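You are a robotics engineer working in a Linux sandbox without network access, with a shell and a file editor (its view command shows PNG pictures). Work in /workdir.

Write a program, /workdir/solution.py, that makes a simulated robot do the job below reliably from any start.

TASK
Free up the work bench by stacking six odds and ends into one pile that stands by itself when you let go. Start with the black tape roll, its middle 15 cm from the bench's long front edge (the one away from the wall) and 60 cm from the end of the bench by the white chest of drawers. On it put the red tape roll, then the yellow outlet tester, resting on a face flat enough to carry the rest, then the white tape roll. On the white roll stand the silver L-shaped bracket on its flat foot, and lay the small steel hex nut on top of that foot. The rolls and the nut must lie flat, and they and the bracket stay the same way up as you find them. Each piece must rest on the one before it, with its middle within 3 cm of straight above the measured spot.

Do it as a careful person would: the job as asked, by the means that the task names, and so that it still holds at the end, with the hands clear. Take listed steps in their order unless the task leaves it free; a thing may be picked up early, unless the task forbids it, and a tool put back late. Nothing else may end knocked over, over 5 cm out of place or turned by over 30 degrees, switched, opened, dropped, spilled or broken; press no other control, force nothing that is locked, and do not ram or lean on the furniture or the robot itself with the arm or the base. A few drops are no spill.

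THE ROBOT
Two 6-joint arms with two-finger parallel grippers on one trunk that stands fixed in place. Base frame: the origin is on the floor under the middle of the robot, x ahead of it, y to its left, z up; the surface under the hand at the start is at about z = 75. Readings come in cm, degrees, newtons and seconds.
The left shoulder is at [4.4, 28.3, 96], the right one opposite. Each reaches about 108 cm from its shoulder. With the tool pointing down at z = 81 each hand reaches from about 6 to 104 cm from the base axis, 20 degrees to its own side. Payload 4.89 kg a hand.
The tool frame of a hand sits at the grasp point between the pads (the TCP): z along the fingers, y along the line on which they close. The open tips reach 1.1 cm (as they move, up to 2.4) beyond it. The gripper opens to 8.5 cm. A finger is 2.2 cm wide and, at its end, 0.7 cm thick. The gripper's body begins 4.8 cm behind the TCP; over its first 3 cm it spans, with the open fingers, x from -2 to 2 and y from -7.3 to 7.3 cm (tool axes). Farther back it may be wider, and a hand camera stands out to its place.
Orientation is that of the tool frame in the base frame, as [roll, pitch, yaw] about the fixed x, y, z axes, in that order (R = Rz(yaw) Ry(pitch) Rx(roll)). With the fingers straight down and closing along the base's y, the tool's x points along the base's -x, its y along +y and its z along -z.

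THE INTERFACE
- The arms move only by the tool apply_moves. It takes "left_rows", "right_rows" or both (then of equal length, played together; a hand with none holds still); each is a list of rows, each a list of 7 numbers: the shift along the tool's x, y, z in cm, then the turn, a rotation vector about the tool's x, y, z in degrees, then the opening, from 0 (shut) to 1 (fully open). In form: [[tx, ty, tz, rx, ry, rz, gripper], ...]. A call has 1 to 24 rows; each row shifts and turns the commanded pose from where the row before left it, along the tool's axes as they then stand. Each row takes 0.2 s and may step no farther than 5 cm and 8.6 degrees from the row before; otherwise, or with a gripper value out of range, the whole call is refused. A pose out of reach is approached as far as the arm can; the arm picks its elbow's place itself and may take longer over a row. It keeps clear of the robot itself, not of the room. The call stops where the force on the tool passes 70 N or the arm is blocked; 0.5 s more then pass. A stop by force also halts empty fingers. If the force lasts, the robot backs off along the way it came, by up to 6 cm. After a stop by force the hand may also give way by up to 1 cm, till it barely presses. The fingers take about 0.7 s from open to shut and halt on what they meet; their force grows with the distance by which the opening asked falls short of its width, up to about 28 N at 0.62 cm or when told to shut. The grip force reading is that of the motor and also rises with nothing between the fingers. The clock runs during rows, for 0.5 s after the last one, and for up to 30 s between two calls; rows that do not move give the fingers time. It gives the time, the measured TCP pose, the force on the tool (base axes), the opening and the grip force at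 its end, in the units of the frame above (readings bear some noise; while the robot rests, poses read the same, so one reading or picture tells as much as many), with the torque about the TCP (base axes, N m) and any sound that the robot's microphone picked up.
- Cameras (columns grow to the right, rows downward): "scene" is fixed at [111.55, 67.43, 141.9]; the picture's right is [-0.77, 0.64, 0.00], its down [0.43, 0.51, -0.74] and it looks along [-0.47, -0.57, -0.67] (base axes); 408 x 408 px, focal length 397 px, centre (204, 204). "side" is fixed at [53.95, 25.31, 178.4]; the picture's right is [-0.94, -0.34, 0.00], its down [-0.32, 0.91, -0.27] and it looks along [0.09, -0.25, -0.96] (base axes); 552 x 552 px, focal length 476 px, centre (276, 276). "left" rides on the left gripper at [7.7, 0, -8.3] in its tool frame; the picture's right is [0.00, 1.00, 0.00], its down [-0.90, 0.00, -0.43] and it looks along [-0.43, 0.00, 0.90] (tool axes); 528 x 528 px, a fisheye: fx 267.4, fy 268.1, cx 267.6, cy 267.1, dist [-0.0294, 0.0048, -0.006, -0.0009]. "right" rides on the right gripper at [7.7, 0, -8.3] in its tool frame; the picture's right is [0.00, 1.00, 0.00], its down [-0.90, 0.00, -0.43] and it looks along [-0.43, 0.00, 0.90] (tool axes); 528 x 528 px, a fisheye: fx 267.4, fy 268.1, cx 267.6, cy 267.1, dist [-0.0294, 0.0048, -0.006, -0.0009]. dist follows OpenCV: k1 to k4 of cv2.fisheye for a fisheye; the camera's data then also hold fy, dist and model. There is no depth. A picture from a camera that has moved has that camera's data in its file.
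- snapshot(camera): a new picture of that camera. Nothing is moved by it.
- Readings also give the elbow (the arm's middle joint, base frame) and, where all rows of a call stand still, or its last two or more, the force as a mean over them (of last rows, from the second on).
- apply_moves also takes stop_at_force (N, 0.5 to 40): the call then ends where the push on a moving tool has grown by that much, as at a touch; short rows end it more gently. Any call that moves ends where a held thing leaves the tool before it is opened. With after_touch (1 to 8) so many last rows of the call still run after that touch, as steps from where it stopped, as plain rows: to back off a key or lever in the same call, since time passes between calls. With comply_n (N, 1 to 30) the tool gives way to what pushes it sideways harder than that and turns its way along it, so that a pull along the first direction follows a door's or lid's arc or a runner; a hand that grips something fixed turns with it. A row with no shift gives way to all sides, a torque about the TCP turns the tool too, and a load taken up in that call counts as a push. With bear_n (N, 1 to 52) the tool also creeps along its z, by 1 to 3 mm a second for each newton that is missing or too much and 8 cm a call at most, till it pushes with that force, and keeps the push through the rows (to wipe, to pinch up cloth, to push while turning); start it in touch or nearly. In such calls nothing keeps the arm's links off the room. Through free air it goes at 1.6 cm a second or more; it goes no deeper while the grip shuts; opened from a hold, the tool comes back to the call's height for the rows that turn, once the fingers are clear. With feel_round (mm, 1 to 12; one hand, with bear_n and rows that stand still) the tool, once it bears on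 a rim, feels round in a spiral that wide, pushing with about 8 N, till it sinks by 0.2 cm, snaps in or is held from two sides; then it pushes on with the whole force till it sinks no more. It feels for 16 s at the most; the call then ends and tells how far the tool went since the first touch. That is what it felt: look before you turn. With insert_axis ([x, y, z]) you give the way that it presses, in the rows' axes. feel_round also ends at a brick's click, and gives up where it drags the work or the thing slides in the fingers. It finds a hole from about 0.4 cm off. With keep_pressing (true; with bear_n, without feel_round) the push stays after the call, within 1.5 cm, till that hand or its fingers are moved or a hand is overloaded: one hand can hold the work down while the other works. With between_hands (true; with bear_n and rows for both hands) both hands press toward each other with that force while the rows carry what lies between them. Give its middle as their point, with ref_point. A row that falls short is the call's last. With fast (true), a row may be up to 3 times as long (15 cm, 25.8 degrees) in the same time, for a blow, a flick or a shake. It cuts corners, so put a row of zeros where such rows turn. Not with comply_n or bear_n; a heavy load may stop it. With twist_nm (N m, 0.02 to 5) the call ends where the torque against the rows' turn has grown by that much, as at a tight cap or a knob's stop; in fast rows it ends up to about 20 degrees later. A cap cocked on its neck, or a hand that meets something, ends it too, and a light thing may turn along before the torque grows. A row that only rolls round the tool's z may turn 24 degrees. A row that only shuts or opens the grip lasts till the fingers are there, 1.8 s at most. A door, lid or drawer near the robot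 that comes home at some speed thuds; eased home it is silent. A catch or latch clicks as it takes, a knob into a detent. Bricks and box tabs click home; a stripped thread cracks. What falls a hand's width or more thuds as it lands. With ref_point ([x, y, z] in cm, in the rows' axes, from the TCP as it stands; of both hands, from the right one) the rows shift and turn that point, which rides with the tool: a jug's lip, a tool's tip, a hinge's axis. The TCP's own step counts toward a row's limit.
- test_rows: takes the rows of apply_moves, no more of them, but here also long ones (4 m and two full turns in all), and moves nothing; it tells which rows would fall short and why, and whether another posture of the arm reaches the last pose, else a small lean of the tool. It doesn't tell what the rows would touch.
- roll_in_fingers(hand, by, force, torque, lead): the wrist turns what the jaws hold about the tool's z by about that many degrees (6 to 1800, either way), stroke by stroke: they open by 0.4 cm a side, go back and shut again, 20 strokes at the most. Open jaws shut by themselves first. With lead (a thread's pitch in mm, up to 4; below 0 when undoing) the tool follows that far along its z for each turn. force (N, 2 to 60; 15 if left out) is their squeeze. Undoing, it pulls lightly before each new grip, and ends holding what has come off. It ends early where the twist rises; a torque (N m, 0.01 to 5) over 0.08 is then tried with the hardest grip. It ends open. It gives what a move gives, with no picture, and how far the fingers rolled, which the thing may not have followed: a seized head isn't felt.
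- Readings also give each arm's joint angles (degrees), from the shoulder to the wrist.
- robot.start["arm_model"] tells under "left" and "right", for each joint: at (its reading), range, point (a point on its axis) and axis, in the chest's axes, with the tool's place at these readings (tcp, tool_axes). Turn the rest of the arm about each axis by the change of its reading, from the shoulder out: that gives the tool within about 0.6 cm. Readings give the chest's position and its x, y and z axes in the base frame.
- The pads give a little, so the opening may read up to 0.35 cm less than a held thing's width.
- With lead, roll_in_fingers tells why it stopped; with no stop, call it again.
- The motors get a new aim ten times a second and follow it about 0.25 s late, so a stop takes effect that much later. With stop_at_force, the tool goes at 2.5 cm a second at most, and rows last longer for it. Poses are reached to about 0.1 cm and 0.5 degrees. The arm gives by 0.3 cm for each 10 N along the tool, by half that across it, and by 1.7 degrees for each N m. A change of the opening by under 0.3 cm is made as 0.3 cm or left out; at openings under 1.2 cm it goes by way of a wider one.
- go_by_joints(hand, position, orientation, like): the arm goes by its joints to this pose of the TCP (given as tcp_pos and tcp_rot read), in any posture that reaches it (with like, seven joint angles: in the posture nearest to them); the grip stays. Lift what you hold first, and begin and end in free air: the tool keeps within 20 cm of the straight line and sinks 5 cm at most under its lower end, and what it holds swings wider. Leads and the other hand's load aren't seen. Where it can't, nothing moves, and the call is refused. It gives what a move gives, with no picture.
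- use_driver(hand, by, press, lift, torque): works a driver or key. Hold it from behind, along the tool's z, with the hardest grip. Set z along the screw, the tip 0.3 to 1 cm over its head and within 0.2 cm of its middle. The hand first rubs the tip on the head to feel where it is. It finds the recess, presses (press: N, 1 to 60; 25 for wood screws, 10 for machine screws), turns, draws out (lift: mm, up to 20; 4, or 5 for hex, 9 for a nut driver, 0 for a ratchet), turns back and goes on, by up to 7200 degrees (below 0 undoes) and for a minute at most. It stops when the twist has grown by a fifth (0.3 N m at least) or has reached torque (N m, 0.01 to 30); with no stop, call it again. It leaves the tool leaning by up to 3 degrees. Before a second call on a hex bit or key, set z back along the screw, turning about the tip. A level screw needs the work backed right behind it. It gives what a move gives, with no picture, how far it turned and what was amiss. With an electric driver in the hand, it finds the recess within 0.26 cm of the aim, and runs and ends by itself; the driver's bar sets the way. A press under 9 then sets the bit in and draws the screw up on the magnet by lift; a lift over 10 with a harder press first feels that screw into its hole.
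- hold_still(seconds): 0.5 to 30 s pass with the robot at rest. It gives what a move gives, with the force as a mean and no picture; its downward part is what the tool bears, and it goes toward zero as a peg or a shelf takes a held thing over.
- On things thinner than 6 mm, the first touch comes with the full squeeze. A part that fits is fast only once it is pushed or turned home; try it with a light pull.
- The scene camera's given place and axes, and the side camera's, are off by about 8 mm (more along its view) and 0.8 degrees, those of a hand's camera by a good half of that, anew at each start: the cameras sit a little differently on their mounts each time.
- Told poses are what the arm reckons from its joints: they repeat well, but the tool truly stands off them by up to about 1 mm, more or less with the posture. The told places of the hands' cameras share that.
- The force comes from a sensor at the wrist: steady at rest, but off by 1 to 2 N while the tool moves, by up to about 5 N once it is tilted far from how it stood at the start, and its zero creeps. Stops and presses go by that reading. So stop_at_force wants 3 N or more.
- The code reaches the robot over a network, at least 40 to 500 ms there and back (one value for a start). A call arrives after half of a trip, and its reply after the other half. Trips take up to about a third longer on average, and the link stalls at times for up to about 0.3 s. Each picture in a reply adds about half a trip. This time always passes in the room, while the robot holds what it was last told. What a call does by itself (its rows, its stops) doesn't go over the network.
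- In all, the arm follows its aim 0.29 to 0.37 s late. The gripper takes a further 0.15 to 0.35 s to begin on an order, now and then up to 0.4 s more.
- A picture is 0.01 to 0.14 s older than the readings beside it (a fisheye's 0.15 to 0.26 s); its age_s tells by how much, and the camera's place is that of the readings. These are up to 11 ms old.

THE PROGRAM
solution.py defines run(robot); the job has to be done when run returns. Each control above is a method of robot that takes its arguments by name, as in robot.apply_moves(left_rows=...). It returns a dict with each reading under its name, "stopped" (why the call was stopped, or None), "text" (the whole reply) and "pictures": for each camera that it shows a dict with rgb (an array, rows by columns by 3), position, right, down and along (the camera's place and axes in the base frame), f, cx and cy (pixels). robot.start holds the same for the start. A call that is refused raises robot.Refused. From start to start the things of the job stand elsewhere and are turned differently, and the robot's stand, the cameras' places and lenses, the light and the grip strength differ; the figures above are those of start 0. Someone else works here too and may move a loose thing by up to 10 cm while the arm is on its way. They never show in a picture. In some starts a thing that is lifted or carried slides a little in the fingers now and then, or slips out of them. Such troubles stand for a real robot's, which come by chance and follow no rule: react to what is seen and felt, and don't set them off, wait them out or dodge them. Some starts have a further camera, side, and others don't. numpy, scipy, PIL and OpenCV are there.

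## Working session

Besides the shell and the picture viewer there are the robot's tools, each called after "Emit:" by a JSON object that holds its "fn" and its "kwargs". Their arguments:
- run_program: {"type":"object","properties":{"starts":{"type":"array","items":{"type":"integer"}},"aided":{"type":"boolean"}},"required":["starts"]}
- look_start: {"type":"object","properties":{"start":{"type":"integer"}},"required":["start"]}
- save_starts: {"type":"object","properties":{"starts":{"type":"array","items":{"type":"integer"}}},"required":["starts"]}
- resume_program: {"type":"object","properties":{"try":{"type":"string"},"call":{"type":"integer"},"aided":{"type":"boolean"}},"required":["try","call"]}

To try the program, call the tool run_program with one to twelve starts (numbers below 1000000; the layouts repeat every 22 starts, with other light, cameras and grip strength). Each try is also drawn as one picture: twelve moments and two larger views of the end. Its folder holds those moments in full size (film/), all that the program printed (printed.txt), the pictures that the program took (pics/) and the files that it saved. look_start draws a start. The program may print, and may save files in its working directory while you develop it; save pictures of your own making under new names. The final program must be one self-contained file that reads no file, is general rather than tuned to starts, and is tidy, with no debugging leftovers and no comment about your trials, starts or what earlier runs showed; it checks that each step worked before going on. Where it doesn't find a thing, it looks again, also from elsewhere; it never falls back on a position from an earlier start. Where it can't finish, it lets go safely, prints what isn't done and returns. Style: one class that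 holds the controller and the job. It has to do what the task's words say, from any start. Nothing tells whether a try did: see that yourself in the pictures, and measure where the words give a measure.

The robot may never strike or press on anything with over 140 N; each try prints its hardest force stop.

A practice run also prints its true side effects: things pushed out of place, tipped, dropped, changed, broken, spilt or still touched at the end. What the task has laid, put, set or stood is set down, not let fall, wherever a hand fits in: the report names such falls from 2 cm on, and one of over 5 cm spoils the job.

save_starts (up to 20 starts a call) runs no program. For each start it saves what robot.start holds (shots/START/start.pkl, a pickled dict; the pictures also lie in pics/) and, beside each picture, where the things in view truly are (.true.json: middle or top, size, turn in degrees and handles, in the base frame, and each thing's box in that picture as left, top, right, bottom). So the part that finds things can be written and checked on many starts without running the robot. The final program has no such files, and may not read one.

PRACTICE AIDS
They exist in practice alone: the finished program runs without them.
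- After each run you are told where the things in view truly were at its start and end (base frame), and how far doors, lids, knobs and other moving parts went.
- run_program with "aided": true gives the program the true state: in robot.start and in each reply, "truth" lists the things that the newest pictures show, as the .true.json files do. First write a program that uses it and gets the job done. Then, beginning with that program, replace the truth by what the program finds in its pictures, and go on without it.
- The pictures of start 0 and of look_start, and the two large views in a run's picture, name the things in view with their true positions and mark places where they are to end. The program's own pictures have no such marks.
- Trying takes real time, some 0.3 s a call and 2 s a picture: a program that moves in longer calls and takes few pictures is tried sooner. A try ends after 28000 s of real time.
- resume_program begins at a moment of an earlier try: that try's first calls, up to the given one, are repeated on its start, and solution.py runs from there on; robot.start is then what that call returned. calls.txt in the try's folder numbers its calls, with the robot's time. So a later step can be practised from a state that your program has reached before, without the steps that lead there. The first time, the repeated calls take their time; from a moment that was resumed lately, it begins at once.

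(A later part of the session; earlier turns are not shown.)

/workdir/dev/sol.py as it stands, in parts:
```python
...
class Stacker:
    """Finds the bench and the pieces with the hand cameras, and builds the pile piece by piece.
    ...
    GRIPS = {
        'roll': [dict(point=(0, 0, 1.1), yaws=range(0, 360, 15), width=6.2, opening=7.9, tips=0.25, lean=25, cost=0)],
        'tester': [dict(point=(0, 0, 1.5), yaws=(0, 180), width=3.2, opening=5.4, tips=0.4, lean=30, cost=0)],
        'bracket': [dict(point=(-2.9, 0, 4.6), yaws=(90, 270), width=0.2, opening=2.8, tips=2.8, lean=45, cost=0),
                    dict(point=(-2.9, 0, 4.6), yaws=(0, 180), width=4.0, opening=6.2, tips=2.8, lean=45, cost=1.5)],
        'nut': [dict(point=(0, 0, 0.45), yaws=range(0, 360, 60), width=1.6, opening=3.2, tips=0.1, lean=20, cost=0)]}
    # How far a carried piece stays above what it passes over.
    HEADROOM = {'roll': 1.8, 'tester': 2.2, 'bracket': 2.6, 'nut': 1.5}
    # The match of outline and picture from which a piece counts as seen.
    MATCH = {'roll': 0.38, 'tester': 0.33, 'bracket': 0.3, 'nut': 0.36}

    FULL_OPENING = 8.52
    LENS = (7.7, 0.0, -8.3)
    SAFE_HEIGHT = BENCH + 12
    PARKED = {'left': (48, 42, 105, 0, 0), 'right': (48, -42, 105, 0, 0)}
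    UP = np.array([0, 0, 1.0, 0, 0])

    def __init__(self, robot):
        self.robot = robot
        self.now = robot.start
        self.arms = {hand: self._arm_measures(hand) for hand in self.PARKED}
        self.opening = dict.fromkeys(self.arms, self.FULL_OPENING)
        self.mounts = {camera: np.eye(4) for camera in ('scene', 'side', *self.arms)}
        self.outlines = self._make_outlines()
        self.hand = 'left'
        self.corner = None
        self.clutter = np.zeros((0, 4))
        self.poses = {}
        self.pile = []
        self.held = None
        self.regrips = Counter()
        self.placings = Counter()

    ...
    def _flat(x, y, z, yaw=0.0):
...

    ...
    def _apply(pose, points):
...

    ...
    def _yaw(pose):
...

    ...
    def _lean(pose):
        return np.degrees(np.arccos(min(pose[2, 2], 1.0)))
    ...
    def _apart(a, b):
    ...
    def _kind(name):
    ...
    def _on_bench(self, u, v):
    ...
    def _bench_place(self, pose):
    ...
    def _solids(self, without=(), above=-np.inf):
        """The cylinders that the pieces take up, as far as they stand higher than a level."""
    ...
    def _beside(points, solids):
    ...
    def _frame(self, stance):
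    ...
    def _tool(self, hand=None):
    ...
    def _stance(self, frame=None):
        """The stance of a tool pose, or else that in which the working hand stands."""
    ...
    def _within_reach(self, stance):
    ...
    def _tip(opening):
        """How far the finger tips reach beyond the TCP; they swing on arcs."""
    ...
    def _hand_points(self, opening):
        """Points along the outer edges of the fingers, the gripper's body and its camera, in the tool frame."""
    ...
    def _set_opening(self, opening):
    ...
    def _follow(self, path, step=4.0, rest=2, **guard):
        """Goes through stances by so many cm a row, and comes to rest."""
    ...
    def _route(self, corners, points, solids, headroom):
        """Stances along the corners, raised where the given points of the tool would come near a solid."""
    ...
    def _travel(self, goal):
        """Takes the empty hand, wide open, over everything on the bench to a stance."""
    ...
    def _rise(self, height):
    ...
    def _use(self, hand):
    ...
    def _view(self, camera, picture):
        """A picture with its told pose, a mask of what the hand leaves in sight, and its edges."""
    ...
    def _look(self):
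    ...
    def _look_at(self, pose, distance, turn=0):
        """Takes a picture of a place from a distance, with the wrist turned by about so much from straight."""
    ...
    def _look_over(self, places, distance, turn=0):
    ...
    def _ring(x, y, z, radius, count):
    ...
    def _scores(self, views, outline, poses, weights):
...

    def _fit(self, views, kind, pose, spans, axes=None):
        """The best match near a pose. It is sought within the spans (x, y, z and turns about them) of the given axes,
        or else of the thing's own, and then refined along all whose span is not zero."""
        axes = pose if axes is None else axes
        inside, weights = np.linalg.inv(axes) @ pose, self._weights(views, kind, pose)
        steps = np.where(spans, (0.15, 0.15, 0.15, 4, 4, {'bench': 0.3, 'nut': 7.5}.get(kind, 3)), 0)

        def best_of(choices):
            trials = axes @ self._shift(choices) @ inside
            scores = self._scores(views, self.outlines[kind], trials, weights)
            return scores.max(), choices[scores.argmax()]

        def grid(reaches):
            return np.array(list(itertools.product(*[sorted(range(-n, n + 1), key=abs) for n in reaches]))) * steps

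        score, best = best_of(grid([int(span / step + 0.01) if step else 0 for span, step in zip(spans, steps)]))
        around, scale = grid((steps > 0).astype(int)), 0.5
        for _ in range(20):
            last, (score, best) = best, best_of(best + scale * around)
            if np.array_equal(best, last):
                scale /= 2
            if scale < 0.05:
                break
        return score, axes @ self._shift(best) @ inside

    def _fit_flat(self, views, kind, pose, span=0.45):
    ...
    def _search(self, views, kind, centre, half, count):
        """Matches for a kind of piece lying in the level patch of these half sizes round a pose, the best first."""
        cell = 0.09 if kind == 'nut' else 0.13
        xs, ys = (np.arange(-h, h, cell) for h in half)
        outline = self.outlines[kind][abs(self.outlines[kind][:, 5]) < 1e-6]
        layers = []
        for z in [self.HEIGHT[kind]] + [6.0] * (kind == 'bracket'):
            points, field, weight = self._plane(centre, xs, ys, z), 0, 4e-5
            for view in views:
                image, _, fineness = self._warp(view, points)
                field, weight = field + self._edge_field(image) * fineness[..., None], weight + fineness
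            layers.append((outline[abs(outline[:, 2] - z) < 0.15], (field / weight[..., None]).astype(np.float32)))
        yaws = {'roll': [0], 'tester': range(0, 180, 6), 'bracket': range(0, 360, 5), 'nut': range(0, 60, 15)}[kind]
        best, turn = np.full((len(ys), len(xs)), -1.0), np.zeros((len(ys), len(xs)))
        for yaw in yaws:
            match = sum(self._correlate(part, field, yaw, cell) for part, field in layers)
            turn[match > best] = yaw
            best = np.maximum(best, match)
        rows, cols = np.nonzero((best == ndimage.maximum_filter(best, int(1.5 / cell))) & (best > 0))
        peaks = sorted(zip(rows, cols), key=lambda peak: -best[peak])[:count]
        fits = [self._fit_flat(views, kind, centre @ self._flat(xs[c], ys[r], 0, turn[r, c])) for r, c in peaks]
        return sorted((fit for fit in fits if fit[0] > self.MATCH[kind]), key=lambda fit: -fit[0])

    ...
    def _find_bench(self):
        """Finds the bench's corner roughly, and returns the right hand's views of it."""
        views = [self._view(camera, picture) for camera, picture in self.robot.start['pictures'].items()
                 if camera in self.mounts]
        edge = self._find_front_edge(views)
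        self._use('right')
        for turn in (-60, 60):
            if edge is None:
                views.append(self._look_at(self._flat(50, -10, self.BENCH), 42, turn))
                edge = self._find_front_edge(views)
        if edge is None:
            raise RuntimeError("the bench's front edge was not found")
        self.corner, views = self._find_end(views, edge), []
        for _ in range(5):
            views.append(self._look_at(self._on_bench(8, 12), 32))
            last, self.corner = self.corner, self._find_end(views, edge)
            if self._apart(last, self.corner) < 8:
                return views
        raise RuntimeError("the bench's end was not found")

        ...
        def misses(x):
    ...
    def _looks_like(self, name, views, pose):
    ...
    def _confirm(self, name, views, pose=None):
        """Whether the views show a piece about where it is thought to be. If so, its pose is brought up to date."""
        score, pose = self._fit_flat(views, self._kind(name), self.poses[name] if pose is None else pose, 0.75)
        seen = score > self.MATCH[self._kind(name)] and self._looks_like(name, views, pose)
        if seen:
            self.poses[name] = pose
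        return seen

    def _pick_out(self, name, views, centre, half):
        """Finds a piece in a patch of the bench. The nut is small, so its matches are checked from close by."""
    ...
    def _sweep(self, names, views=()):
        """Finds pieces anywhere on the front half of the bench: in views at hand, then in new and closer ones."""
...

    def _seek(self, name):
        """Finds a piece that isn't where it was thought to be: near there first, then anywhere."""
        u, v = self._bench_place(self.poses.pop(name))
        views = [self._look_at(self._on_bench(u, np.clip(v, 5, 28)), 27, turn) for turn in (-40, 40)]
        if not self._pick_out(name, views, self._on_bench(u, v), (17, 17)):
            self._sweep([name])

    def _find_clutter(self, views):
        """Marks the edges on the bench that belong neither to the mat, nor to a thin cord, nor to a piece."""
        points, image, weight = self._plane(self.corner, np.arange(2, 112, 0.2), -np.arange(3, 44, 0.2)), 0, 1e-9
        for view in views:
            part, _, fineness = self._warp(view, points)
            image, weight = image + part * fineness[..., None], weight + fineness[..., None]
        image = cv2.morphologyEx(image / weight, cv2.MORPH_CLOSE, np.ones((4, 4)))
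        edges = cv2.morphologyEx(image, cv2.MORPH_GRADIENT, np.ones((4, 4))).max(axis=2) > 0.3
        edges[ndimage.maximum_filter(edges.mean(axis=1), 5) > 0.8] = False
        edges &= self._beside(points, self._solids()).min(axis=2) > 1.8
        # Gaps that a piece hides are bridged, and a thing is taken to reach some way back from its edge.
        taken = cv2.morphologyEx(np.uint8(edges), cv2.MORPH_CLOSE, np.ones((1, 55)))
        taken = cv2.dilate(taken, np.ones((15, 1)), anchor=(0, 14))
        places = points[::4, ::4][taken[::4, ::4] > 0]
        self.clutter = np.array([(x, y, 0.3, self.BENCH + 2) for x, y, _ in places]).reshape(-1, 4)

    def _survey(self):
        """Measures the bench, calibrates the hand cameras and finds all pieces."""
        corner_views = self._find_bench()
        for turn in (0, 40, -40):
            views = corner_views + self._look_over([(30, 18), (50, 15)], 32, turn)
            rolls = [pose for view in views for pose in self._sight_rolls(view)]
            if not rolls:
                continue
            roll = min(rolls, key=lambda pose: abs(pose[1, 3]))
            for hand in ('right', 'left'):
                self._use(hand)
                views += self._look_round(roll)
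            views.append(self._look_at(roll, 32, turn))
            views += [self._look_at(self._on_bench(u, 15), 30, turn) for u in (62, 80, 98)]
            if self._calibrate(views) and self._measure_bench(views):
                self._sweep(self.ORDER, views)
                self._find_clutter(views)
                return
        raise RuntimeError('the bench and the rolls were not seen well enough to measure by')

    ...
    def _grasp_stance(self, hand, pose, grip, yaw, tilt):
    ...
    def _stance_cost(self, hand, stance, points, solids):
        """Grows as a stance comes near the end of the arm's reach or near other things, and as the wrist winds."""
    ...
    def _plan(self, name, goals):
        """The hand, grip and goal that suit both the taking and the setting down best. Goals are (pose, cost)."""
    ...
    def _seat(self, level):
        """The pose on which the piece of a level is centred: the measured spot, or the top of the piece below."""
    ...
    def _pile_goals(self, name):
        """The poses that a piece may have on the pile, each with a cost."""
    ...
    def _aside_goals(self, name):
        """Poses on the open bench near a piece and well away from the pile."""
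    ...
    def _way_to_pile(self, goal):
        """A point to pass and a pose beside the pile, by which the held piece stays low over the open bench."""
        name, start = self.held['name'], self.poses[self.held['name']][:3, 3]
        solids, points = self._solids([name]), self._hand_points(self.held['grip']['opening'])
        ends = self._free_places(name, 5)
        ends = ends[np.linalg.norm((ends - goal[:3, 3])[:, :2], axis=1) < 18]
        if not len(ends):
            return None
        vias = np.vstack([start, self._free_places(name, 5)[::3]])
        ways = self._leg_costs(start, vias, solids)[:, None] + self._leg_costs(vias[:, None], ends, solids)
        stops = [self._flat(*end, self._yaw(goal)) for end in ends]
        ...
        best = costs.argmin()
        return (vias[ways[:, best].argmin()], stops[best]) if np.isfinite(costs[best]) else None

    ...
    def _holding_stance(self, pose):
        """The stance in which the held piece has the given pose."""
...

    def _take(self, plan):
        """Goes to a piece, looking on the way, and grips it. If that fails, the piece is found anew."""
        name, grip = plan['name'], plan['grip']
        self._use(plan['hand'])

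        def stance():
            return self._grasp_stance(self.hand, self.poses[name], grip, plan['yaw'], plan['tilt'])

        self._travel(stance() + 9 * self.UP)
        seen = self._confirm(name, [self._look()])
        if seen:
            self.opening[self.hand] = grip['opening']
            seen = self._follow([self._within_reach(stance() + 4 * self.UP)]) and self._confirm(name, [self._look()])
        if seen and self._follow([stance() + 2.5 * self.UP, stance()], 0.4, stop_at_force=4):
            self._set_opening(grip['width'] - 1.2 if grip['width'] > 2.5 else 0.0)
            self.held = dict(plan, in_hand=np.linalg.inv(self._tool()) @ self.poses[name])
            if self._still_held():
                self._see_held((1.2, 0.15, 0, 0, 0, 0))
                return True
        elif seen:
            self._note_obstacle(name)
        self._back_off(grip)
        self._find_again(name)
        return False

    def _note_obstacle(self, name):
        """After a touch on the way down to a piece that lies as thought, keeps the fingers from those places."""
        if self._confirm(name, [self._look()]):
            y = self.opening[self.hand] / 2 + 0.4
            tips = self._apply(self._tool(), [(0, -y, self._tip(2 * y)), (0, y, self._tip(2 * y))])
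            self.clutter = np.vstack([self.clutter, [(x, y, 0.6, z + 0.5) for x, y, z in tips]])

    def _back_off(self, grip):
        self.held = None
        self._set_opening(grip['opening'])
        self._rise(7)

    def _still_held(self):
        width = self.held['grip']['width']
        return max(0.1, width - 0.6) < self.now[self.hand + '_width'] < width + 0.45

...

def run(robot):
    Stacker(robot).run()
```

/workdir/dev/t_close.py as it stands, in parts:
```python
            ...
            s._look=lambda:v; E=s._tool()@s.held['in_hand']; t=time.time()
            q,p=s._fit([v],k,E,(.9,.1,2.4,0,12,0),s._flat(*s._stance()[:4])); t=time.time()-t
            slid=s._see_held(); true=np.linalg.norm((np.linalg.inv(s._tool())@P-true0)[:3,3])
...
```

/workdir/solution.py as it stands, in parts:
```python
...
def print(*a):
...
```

```bash
cd /workdir/dev && python3 - <<'EOF'
s=open('sol.py').read()
def cut(a,b,new):
    global s
    i=s.index(a); j=s.index(b,i); s=s[:i]+new+s[j:]
def rep(a,b):
    global s
    assert s.count(a)==1,(s.count(a),a); s=s.replace(a,b)

cut("    # The match of outline and picture","    FULL_OPENING",'''    # The match of outline and picture from which a piece counts as seen: from afar, from close by, and on the pile.
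    FAR_MATCH = {'roll': 0.38, 'tester': 0.36, 'bracket': 0.31, 'nut': 0.3}
    NEAR_MATCH = {'roll': 0.46, 'tester': 0.48, 'bracket': 0.43, 'nut': 0.38}
    PILE_MATCH = {'roll': 0.45, 'tester': 0.45, 'bracket': 0.36, 'nut': 0.19}

''')
rep("        self.regrips = Counter()\n","        self.misses = Counter()\n        self.regrips = Counter()\n")
rep('''    def _fit(self, views, kind, pose, spans, axes=None):
        """The best match near a pose. It is sought within the spans (x, y, z and turns about them) of the given axes,
        or else of the thing's own, and then refined along all whose span is not zero."""
''','''    def _fit(self, views, kind, pose, spans, axes=None, stiffness=(0,) * 6):
        """The best match near a pose. It is sought within the spans (x, y, z and turns about them) of the given axes,
        or else of the thing's own, and then refined along all whose span is not zero. Stiffness is the match that
        a step of one unit has to gain."""
''')
rep("scores = self._scores(views, self.outlines[kind], trials, weights)\n","scores = self._scores(views, self.outlines[kind], trials, weights) - abs(choices) @ stiffness\n")
rep("fit[0] > self.MATCH[kind])","fit[0] > self.FAR_MATCH[kind])")
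rep("        seen = score > self.MATCH[self._kind(name)] and self._looks_like(name, views, pose)\n",
    "        needed = self.NEAR_MATCH[self._kind(name)] - 0.03 * min(self.misses[name], 3)\n        seen = score > needed and self._looks_like(name, views, pose)\n")
cut("    def _seek(self","    def _find_clutter",'''    def _seek(self, *names):
        """Finds pieces that aren't where they were thought to be: near there first, then anywhere."""
        places = {name: self._bench_place(self.poses.pop(name)) for name in names}
        for name, (u, v) in places.items():
            views = [self._look_at(self._on_bench(u, np.clip(v, 5, 26)), 27, turn) for turn in (-40, 40)]
            if not self._pick_out(name, views, self._on_bench(u, v), (17, 17)):
                self._sweep([name])

''')
rep("views = corner_views + self._look_over([(30, 18), (50, 15)], 32, turn)",
    "self._use('right')\n            views = corner_views + [self._look_at(self._on_bench(u, 17), 32, turn) for u in (30, 50)]")
cut("    def _take(self","def run(robot)",'''    def _take(self, plan):
        """Goes to a piece, looking on the way, and tells whether it was there and is now in the fingers."""
        name, grip = plan['name'], plan['grip']

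        def stance(height):
            return self._grasp_stance(self.hand, self.poses[name], grip, plan['yaw'], plan['tilt']) + height * self.UP

        self._use(plan['hand'])
        self._travel(stance(9))
        if not self._confirm(name, [self._look()]):
            return False
        self.opening[self.hand] = grip['opening']
        if self._follow([self._within_reach(stance(4))]) and self._confirm(name, [self._look()]):
            if self._follow([stance(3), stance(0)], 0.35, stop_at_force=4):
                self._set_opening(grip['width'] - 1.2 if grip['width'] > 2.5 else 0.0)
                self.held = dict(plan, in_hand=np.linalg.inv(self._tool()) @ self.poses[name])
                if self._still_held() and self._see_held((1.5, 0.15, 0, 0, 0, 0)) < np.inf:
                    return True
            elif self._confirm(name, [self._look()]):
                self._note_obstacle()
        self._let_go(grip)
        return False

    def _note_obstacle(self):
        """Keeps the fingers from the places where they have just met something."""
        opening = self.opening[self.hand]
        tips = self._apply(self._tool(), [(0, side * (opening / 2 + 0.4), self._tip(opening)) for side in (-1, 1)])
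        self.clutter = np.vstack([self.clutter, [(x, y, 0.5, z + 0.5) for x, y, z in tips]])

    def _let_go(self, grip):
        self.held = None
        self._set_opening(grip['opening'])
        self._rise(7)

    def _still_held(self):
        width = self.held['grip']['width']
        return max(0.1, width - 0.6) < self.now[self.hand + '_width'] < width + 0.45

    def _see_held(self, spans=(0.9, 0.1, 2.7, 0, 12, 0)):
        """Looks how the piece sits in the fingers. Returns by how much that has changed, in cm or in tens of degrees,
        and infinity if the piece can't be made out. The nut is too small for this, and too thin to slide far."""
        name, tool = self.held['name'], self._tool()
        self.poses[name] = expected = tool @ self.held['in_hand']
        if name == 'nut':
            return 0.0
        score, pose = self._fit([self._look()], self._kind(name), expected, spans, self._flat(*self._stance()[:4]),
                                (0.12 if spans[2] else 0, 0.1, 0.04, 0, 0.008, 0))
        if score < 0.28:
            return np.inf
        change = np.linalg.inv(expected) @ pose
        self.poses[name], self.held['in_hand'] = pose, np.linalg.inv(tool) @ pose
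        return max(np.linalg.norm(change[:3, 3]), self._lean(change) / 10)

    def _carry(self, goal, via=None):
        """Brings the held piece, as low as may be, to just above a pose, and tells whether it got there."""
        name, in_hand = self.held['name'], self.held['in_hand']
        kind, start, end = self._kind(name), self._stance(), self._holding_stance(goal)
        headroom = self.HEADROOM[kind]
        corners = np.array([start, end])
        corners[:, 2] += self.BENCH + headroom - np.array([self.poses[name][2, 3], goal[2, 3]])
        corners[0, 2] = max(corners[0, 2], start[2])
        if via is not None:
            before, after = (np.hypot(*(via - pose[:3, 3])[:2]) for pose in (self.poses[name], goal))
            middle = corners[0] + (corners[1] - corners[0]) * before / (before + after + 1e-6)
            middle[:2] += (via - (self._frame(middle) @ in_hand)[:3, 3])[:2]
            corners = np.insert(corners, 1, middle, axis=0)
        load = np.vstack([self._ring(x, y, 0, radius, 12)[:, :3] for x, y, radius, _ in self.SOLIDS[kind]])
        points = np.vstack([self._hand_points(self.held['grip']['width']), self._apply(in_hand, load)])
        path = self._route(corners, points, self._solids([name]), headroom)
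        arrived = self._follow(np.vstack([path, end + headroom * self.UP]), 2.0)
        self.poses[name] = self._tool() @ in_hand
        return arrived and self._still_held()

    def _touch_down(self, stance, beyond):
        """Lowers the hand to a stance and so far beyond, and tells whether it met something."""
        return not (self._follow([stance + 0.7 * self.UP], 0.25, rest=0, stop_at_force=3.5)
                    and self._follow([stance - beyond * self.UP], 0.12, rest=0, stop_at_force=3.5))

    def _set_on_bench(self):
        """Lowers the held piece straight onto what lies under it, and lets go."""
        name = self.held['name']
        pose = self._flat(*self.poses[name][:2, 3], self.BENCH, self._yaw(self.poses[name]))
        self._touch_down(self._holding_stance(pose), 1.5)
        self.poses[name] = pose
        self._let_go(self.held['grip'])

    def _set_down(self, goal):
        """Lowers the held piece onto its goal, and lets go only once it is both felt and seen to rest there."""
        name = self.held['name']
        self._see_held()
        for _ in range(3):
            stance = self._holding_stance(goal)
            above = stance + self.HEADROOM[self._kind(name)] * self.UP
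            if np.abs((above - self._stance()) / (1, 1, 4, 10, 10)).max() > 0.2:
                self._follow([above], 1.0, rest=0)
            touched = self._still_held() and self._touch_down(stance, 0.7)
            if not self._still_held():
                break
            self._see_held()
            if touched and np.abs(self.poses[name] - goal)[:3, 3].max() < 0.6:
                self.poses[name] = self._flat(*self.poses[name][:2, 3], goal[2, 3], self._yaw(self.poses[name]))
                self._let_go(self.held['grip'])
                return True
            self._rise(1.5)
        return False

    def _put_aside(self):
        """Sets the held piece down on the open bench."""
        name = self.held['name']
        self.poses[name] = self._tool() @ self.held['in_hand']
        points, solids = self._hand_points(self.held['grip']['opening']), self._solids([name])
        goal, _ = min(self._aside_goals(name), key=lambda option: option[1] + self._stance_cost(
            self.hand, self._holding_stance(option[0]), points, solids))
        self._carry(goal)
        self._set_on_bench()

    def _move(self, name, goals):
        """Takes a piece to the best of its goals. Returns that goal, or None if the piece isn't known to be there."""
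        plan = self._plan(name, goals)
        goal = plan['goal']
        if not self._take(plan):
            self.misses[name] += 1
            return None
        way = self._way_to_pile(goal) if goal[2, 3] > self.poses[name][2, 3] + 1 else None
        if way and self._carry(*way) and self._see_held() > 0.45 and self.regrips[name] < 2:
            # It has slid in the fingers, and needs a new grip before it goes over the pile.
            self.regrips[name] += 1
            self._set_on_bench()
        elif self._still_held() and self._carry(goal) and self._set_down(goal):
            return goal
        elif self._still_held():
            self._put_aside()
        else:
            self._let_go(plan['grip'])
        return None

    # ------------------------------------------------------------------ the job

    def _see_on_pile(self, name, views):
        """The pose, with its lean, in which the views show a piece on its level of the pile, or None."""
        kind, seat = self._kind(name), self._seat(self.ORDER.index(name))
        place = seat[:2, 3] + np.clip((self.poses[name] - seat)[:2, 3], -1.2, 1.2)
        score, pose = self._fit_flat(views, kind, self._flat(*place, seat[2, 3], self._yaw(self.poses[name])),
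                                     0.6 if kind == 'nut' else 1.5)
        if kind != 'nut':
            score, pose = self._fit(views, kind, pose, (0.15, 0.15, 0.3, 4, 4, 0.1 * (kind != 'roll')))
        return pose if score > self.PILE_MATCH[kind] and self._looks_like(name, views, pose) else None

    def _check_pile(self):
        """Looks at the pile, strikes off it the pieces that don't lie flat on their levels, and finds them anew."""
        missing = []
        while self.pile:
            name, seat = self.pile[-1], self._seat(len(self.pile) - 1)
            top, views, pose = seat @ self._flat(0, 0, self.HEIGHT[self._kind(name)]), [], None
            for turns in ((-45, 45), (0, 110)):
                if pose is None:
                    views += [self._look_at(top, 19, turn) for turn in turns]
                    pose = self._see_on_pile(name, views)
            if pose is not None:
                self.poses[name] = self._flat(*pose[:2, 3], seat[2, 3], self._yaw(pose))
                if abs(pose[2, 3] - seat[2, 3]) > 0.7 or self._lean(pose) > 7:
                    self.pile.pop()
                break
            missing.append(self.pile.pop())
        self._seek(*missing)

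    def _add_piece(self):
        """Makes one move toward the next level of the pile, and checks how it came out."""
        name, seat = self.ORDER[len(self.pile)], self._seat(len(self.pile))
        for other in self.ORDER[len(self.pile) + 1:]:
            if self._beside(seat[:3, 3], self._solids(set(self.ORDER) - {other})).min() < 4:
                self._move(other, self._aside_goals(other))
                self._seek(other)
                return
        goals = self._pile_goals(name)
        goal = self._move(name, goals)
        if goal is None and self._apart(self.poses[name], seat) > 8:
            self._seek(name)
            return
        self.pile.append(name)
        self._check_pile()
        if name in self.pile:
            self.placings[name] += 1
            allowed = min(0.3 + 0.3 * self.placings[name], 1.2)
            if min(self._apart(self.poses[name], pose) for pose, _ in goals) > allowed:
                self.pile.pop()

    def run(self):
        trouble = 'too many attempts failed'
        try:
            self._survey()
            for _ in range(30):
                if len(self.pile) < len(self.ORDER):
                    self._add_piece()
        except (RuntimeError, self.robot.Refused) as error:
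            trouble = error
        if self.held:
            self._put_aside()
        self._travel(self.PARKED[self.hand])
        if len(self.pile) < len(self.ORDER):
            print(f'Not stacked: {", ".join(self.ORDER[len(self.pile):])} ({trouble}).')
        else:
            print('All six pieces are stacked.')


''')
rep("return (vias[ways[:, best].argmin()], stops[best])","return (stops[best], vias[ways[:, best].argmin()])")
rep('"""A point to pass and a pose beside the pile, by which','"""A pose beside the pile and a point to pass, by which')
open('sol.py','w').write(s)
EOF
cat > wrap.py <<'EOF'


# ---- development logging
import pickle, time, traceback
_stack, _log = [], []
def _say(*a):
    with open('dev.txt', 'a') as f: f.write(' '.join(map(str, a)) + '\n')
def _fmt(x):
    if isinstance(x, np.ndarray) and x.shape == (4, 4): return '<%.2f %.2f %.2f y%.0f l%.1f>' % (*x[:3, 3], Stacker._yaw(x), Stacker._lean(x))
    if isinstance(x, np.ndarray): return str(x.round(2).tolist()) if x.size < 8 else '..'
    if isinstance(x, (float, np.floating)): return '%.2f' % x
    if isinstance(x, dict): return '{%s %s w%s y%s t%s}' % (x['name'], x['hand'], x['grip']['width'], x['yaw'], x['tilt']) if 'grip' in x else 'V'
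    if isinstance(x, (list, tuple)): return '(' + ','.join(map(_fmt, x)) + ')' if len(x) < 7 else '[%d]' % len(x)
    return str(x)
def _trace(name):
    f = getattr(Stacker, name)
    def g(self, *a, **k):
        _stack.append(name); t = time.process_time()
        try: r = f(self, *a, **k)
        finally: _stack.pop()
        extra = ''
        if name in ('_confirm', '_see_held', '_see_on_pile', '_measure_bench'): extra = 'q=%.2f %s' % (self.last_fit[0], _fmt(self.last_fit[1]))
        if name == '_calibrate': extra = str({h: np.r_[self.mounts[h][:3, 3], Rotation.from_matrix(self.mounts[h][:3, :3]).as_rotvec(degrees=True)].round(2).tolist() for h in self.arms})
        if name in ('_take', '_carry', '_touch_down'): extra = '%s w=%s g=%s F=%s' % (_fmt(self._stance()), self.now[self.hand + '_width'], self.now[self.hand + '_grip_force'], self.now[self.hand + '_wrist_force'])
        if name in ('_seek', '_survey'): extra = str({n: _fmt(p) for n, p in self.poses.items() if n in a or name == '_survey'})
        if not (name == '_seek' and not a):
            _say('%.0f' % self.now['t'], ' ' * len(_stack) + name[1:], *[_fmt(x) for x in a if not (isinstance(x, list) and len(x) > 6)], '->', _fmt(r), extra, '%.0fs' % (time.process_time() - t) if time.process_time() - t > 2 else '')
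        return r
    setattr(Stacker, name, g)
_fit0, _play0, _look0 = Stacker._fit, Stacker._play, Stacker._look
def _fit1(self, *a, **k):
    self.last_fit = _fit0(self, *a, **k); return self.last_fit
def _play1(self, rows, **k):
    ok = _play0(self, rows, **k)
    if not ok and not ('_touch_down' in _stack and 'changed by' in self.now['stopped']): _say('   STOP', _stack, self.now['stopped'][:100], self.now[self.hand + '_wrist_force'])
    return ok
def _look1(self):
    r = self.robot.snapshot(camera=self.hand)
    _log.append(dict(tag=_stack[-1] if _stack else '', stack=list(_stack), hand=self.hand, now={k: v for k, v in self.now.items() if k not in ('pictures', 'text', 'truth', 'arm_model')},
                     truth=r.get('truth'), poses=dict(self.poses), held=self.held and dict(self.held), pile=list(self.pile), mounts=dict(self.mounts), corner=self.corner))
    return self._view(self.hand, r['pictures'][self.hand])
Stacker._fit, Stacker._play, Stacker._look = _fit1, _play1, _look1
for _n in '_survey _calibrate _measure_bench _confirm _pick_out _seek _sweep _plan _take _note_obstacle _see_held _carry _touch_down _set_on_bench _set_down _put_aside _move _see_on_pile _check_pile'.split(): _trace(_n)
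def run(robot):
    s = Stacker(robot)
    try: s.run()
    except Exception: _say(traceback.format_exc()); raise
    finally:
        _say('END', s.now['t'], s.pile, dict(s.misses), dict(s.regrips), dict(s.placings)); pickle.dump(_log, open('log.pkl', 'wb'))
EOF
cat > build.sh <<'EOF'
cd /workdir/dev; if [ "$1" = final ]; then cp sol.py ../solution.py; else cat sol.py wrap.py > ../solution.py; fi
EOF
sh build.sh; sed -i 's/s._flat(\*s._stance()\[:4\])); t=time/s._flat(*s._stance()[:4]),(.12,.1,.04,0,.008,0)); t=time/; s/(.9,.1,2.4,0,12,0)/(.9,.1,2.7,0,12,0)/' t_close.py; python3 t_close.py | grep -E "true|carried"
```

```text
004_start18 bracket true 0.05 0 seen 0.49 lean 4.7 [-0.28 -0.   -0.16] 0.48
005_start1 bracket true 0.1 0 seen 0.38 lean 1.1 [-0.15 -0.15 -0.27] 0.57
005_start4 bracket true 1.98 0 seen inf lean 0.7 [-1.09  0.01  0.92] 0.18
005_start7 tester true 0.61 90 seen 0.7 lean 0.8 [ 0.07 -0.06 -0.09] 0.61
005_start10 black roll true 0.78 0 seen 0.72 lean 0.2 [-0.03 -0.05  0.06] 0.72
005_start10 bracket true 0.62 0 seen 0.45 lean 0.2 [-0.02  0.21  0.22] 0.49
005_start13 tester true 0.35 90 seen 0.52 lean 0.5 [ 0.15 -0.01 -0.17] 0.66
005_start19 red roll true 0.45 0 seen 0.41 lean 0.0 [0.   0.08 0.04] 0.71
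005_start19 tester true 1.91 98 seen 1.63 lean 9.0 [-0.46  0.07  0.12] 0.43
005_start19 bracket true 1.54 1 seen 1.68 lean 0.3 [-0.14 -0.16 -0.1 ] 0.55
005_start21 bracket true 0.66 1 seen 0.79 lean 1.1 [-0.14 -0.28 -0.11] 0.6
('bracket', 'carried') 14 [0.18 0.01 0.   0.04 0.22 0.06 0.  ] [0.53 0.11 0.12 0.16 0.56 0.07 0.12] [0.6  1.09 0.28 0.92 4.66 0.08 0.49]
('nut', 'carried') 13 [0.14 0.   0.01 0.03 0.2  0.01 0.  ] [0.44 0.04 0.04 0.1  0.67 0.02 0.  ] [0.69 0.26 0.12 0.28 3.04 0.02 0.  ]
('roll', 'carried') 42 [0.54 0.   0.   0.   0.   0.04 0.  ] [0.69 0.05 0.03 0.03 0.33 0.05 0.05] [0.75 0.28 0.22 0.17 0.92 0.07 0.15]
('tester', 'carried') 14 [0.43 0.01 0.01 0.01 0.11 0.03 0.  ] [0.7  0.15 0.06 0.06 0.51 0.04 0.08] [0.74 0.46 0.14 0.19 8.95 0.04 0.2 ]
```

Emit:
{"fn": "run_program", "kwargs": {"starts": [5,19], "aided": true}}

```text
start 5: the program ran to its end; ended at 323 s after 159 calls; force stops 0; side effects: none; picture: runs/006_start5/film.png
truly, at the start (base frame, cm): insulating tape middle [55.4, -19.6, 75.9], turned -144.0 degrees; bench top top [109.6, 9.2, 75.0], turned -135.0 degrees; insulating tape middle [58.1, -4.2, 75.9], turned 13.0 degrees; outlet tester middle [70.7, -14.1, 76.3], turned -135.0 degrees; insulating tape middle [45.3, -12.7, 75.9], turned 18.0 degrees; angle bracket middle [87.8, 8.9, 78.0], turned -71.0 degrees; nut middle [90.5, 28.6, 75.4], turned 18.0 degrees; reset button middle [70.4, -32.8, 79.2], slid to -0.0 (shut 0.0, open 0.3); plug-in lampholder middle [73.9, -30.8, 80.3], turned -135.0 degrees; power block switch middle [67.1, -37.6, 79.4], turned to -12.0 degrees (shut -12.0, open 12.0); test button middle [71.8, -34.2, 79.2], slid to -0.0 (shut 0.0, open 0.3); dimmer knob middle [62.0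, -42.6, 79.7], turned to 135.0 degrees (shut -135.0, open 135.0); pliers middle [55.4, -41.2, 75.8], turned 43.0 degrees; voltage pen middle [83.8, -34.3, 75.9], turned 54.0 degrees; cross screwdriver middle [68.6, -50.9, 76.5], turned -129.0 degrees; battery cap middle [88.2, -28.4, 75.9], turned 54.0 degrees
truly, at the end (base frame, cm): insulating tape middle [77.1, 5.0, 75.9], turned -145.0 degrees; bench top top [109.6, 9.2, 75.0], turned -135.0 degrees; insulating tape middle [77.1, 5.0, 77.8], turned 13.0 degrees; outlet tester middle [76.3, 5.1, 80.1], turned -90.0 degrees; insulating tape middle [76.9, 5.0, 82.4], turned 17.0 degrees; angle bracket middle [75.9, 5.1, 86.4], turned 180.0 degrees; nut middle [75.9, 5.1, 84.0], turned 0.0 degrees; dimmer knob middle [62.0, -42.6, 79.7], turned to 135.0 degrees (shut -135.0, open 135.0); pliers middle [55.4, -41.2, 75.8], turned 43.0 degrees; power block switch middle [67.1, -37.6, 79.4], turned to -12.0 degrees (shut -12.0, open 12.0); reset button middle [70.4, -32.8, 79.2], slid to -0.0 (shut 0.0, open 0.3); test button middle [71.8, -34.2, 79.2], slid to -0.0 (shut 0.0, open 0.3); cross screwdriver middle [68.6, -50.9, 76.5], turned -129.0 degrees; plug-in lampholder middle [73.9, -30.8, 80.3], turned -135.0 degrees; sponge middle [48.1, -72.1, 81.6]
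truly, parts that move: reset button slides from 0 (shut) to 3 (open) mm: -0 at the start, -0 to -0 on the way, -0 at the end; power block switch turns from -12 (shut) to 12 (open) degrees: -12 at the start, -12 to -12 on the way, -12 at the end; test button slides from 0 (shut) to 3 (open) mm: -0 at the start, -0 to -0 on the way, -0 at the end; dimmer knob turns from -135 (shut) to 135 (open) degrees: 135 at the start, 135 to 135 on the way, 135 at the end; voltage pen button slides from 0 (shut) to 2 (open) mm: -0 at the start, -0 to -0 on the way, -0 at the end; fourth lampholder turns from -2 (shut) to 2 (open) degrees: 0 at the start, 0 to 0 on the way, 0 at the end
All six pieces are stacked.

start 19: the program ran to its end; ended at 428 s after 199 calls; force stops 0; side effects: none; picture: runs/006_start19/film.png
truly, at the start (base frame, cm): insulating tape middle [57.0, -20.2, 75.9], turned -35.0 degrees; bench top top [106.1, 12.7, 75.0], turned -135.0 degrees; insulating tape middle [54.2, -4.4, 75.9], turned 136.0 degrees; outlet tester middle [67.1, -10.6, 76.3], turned -135.0 degrees; insulating tape middle [46.0, -9.2, 75.9], turned -135.0 degrees; angle bracket middle [104.1, 32.5, 78.0], turned -122.0 degrees; nut middle [85.3, 33.2, 75.4], turned 35.0 degrees; plug-in lampholder middle [70.4, -27.2, 80.3], turned -135.0 degrees; reset button middle [66.9, -29.3, 79.2], slid to -0.0 (shut 0.0, open 0.3); power block switch middle [63.5, -34.1, 79.4], turned to -12.0 degrees (shut -12.0, open 12.0); test button middle [68.3, -30.7, 79.2], slid to -0.0 (shut 0.0, open 0.3); dimmer knob middle [58.5, -39.1, 79.7], turned to 135.0 degrees (shut -135.0, open 135.0); pliers middle [51.9, -37.6, 75.8], turned 43.0 degrees; voltage pen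 middle [80.3, -30.8, 75.9], turned 54.0 degrees; cross screwdriver middle [65.1, -47.4, 76.5], turned -129.0 degrees; battery cap middle [84.7, -24.8, 75.9], turned 54.0 degrees
truly, at the end (base frame, cm): insulating tape middle [73.5, 8.5, 75.9], turned -35.0 degrees; bench top top [106.1, 12.7, 75.0], turned -135.0 degrees; insulating tape middle [73.5, 8.4, 77.8], turned 135.0 degrees; outlet tester middle [72.5, 8.4, 80.1], turned -90.0 degrees; insulating tape middle [73.2, 8.3, 82.4], turned -135.0 degrees; angle bracket middle [72.1, 8.5, 86.4], turned 180.0 degrees; nut middle [72.1, 8.6, 84.0], turned 60.0 degrees; dimmer knob middle [58.5, -39.1, 79.7], turned to 135.0 degrees (shut -135.0, open 135.0); pliers middle [51.9, -37.6, 75.8], turned 43.0 degrees; power block switch middle [63.5, -34.1, 79.4], turned to -12.0 degrees (shut -12.0, open 12.0); cross screwdriver middle [65.1, -47.4, 76.5], turned -129.0 degrees; reset button middle [66.9, -29.3, 79.2], slid to -0.0 (shut 0.0, open 0.3); test button middle [68.3, -30.7, 79.2], slid to -0.0 (shut 0.0, open 0.3); sponge middle [44.5, -68.6, 81.6]; plug-in lampholder middle [70.4, -27.2, 80.3], turned -135.0 degrees; glass cleaner trigger middle [62.9, -80.4, 102.5], turned to -0.0 degrees (shut 0.0, open 20.0)
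truly, parts that move: reset button slides from 0 (shut) to 3 (open) mm: -0 at the start, -0 to -0 on the way, -0 at the end; power block switch turns from -12 (shut) to 12 (open) degrees: -12 at the start, -12 to -12 on the way, -12 at the end; test button slides from 0 (shut) to 3 (open) mm: -0 at the start, -0 to -0 on the way, -0 at the end; dimmer knob turns from -135 (shut) to 135 (open) degrees: 135 at the start, 135 to 135 on the way, 135 at the end; voltage pen button slides from 0 (shut) to 2 (open) mm: -0 at the start, -0 to -0 on the way, -0 at the end; glass cleaner trigger turns from 0 (shut) to 20 (open) degrees: -0 at the start, -0 to -0 on the way, -0 at the end; fourth lampholder turns from -2 (shut) to 2 (open) degrees: 0 at the start, 0 to 0 on the way, 0 at the end; third lampholder turns from -2 (shut) to 2 (open) degrees: 0 at the start, 0 to 0 on the way, 0 at the end
All six pieces are stacked.
```

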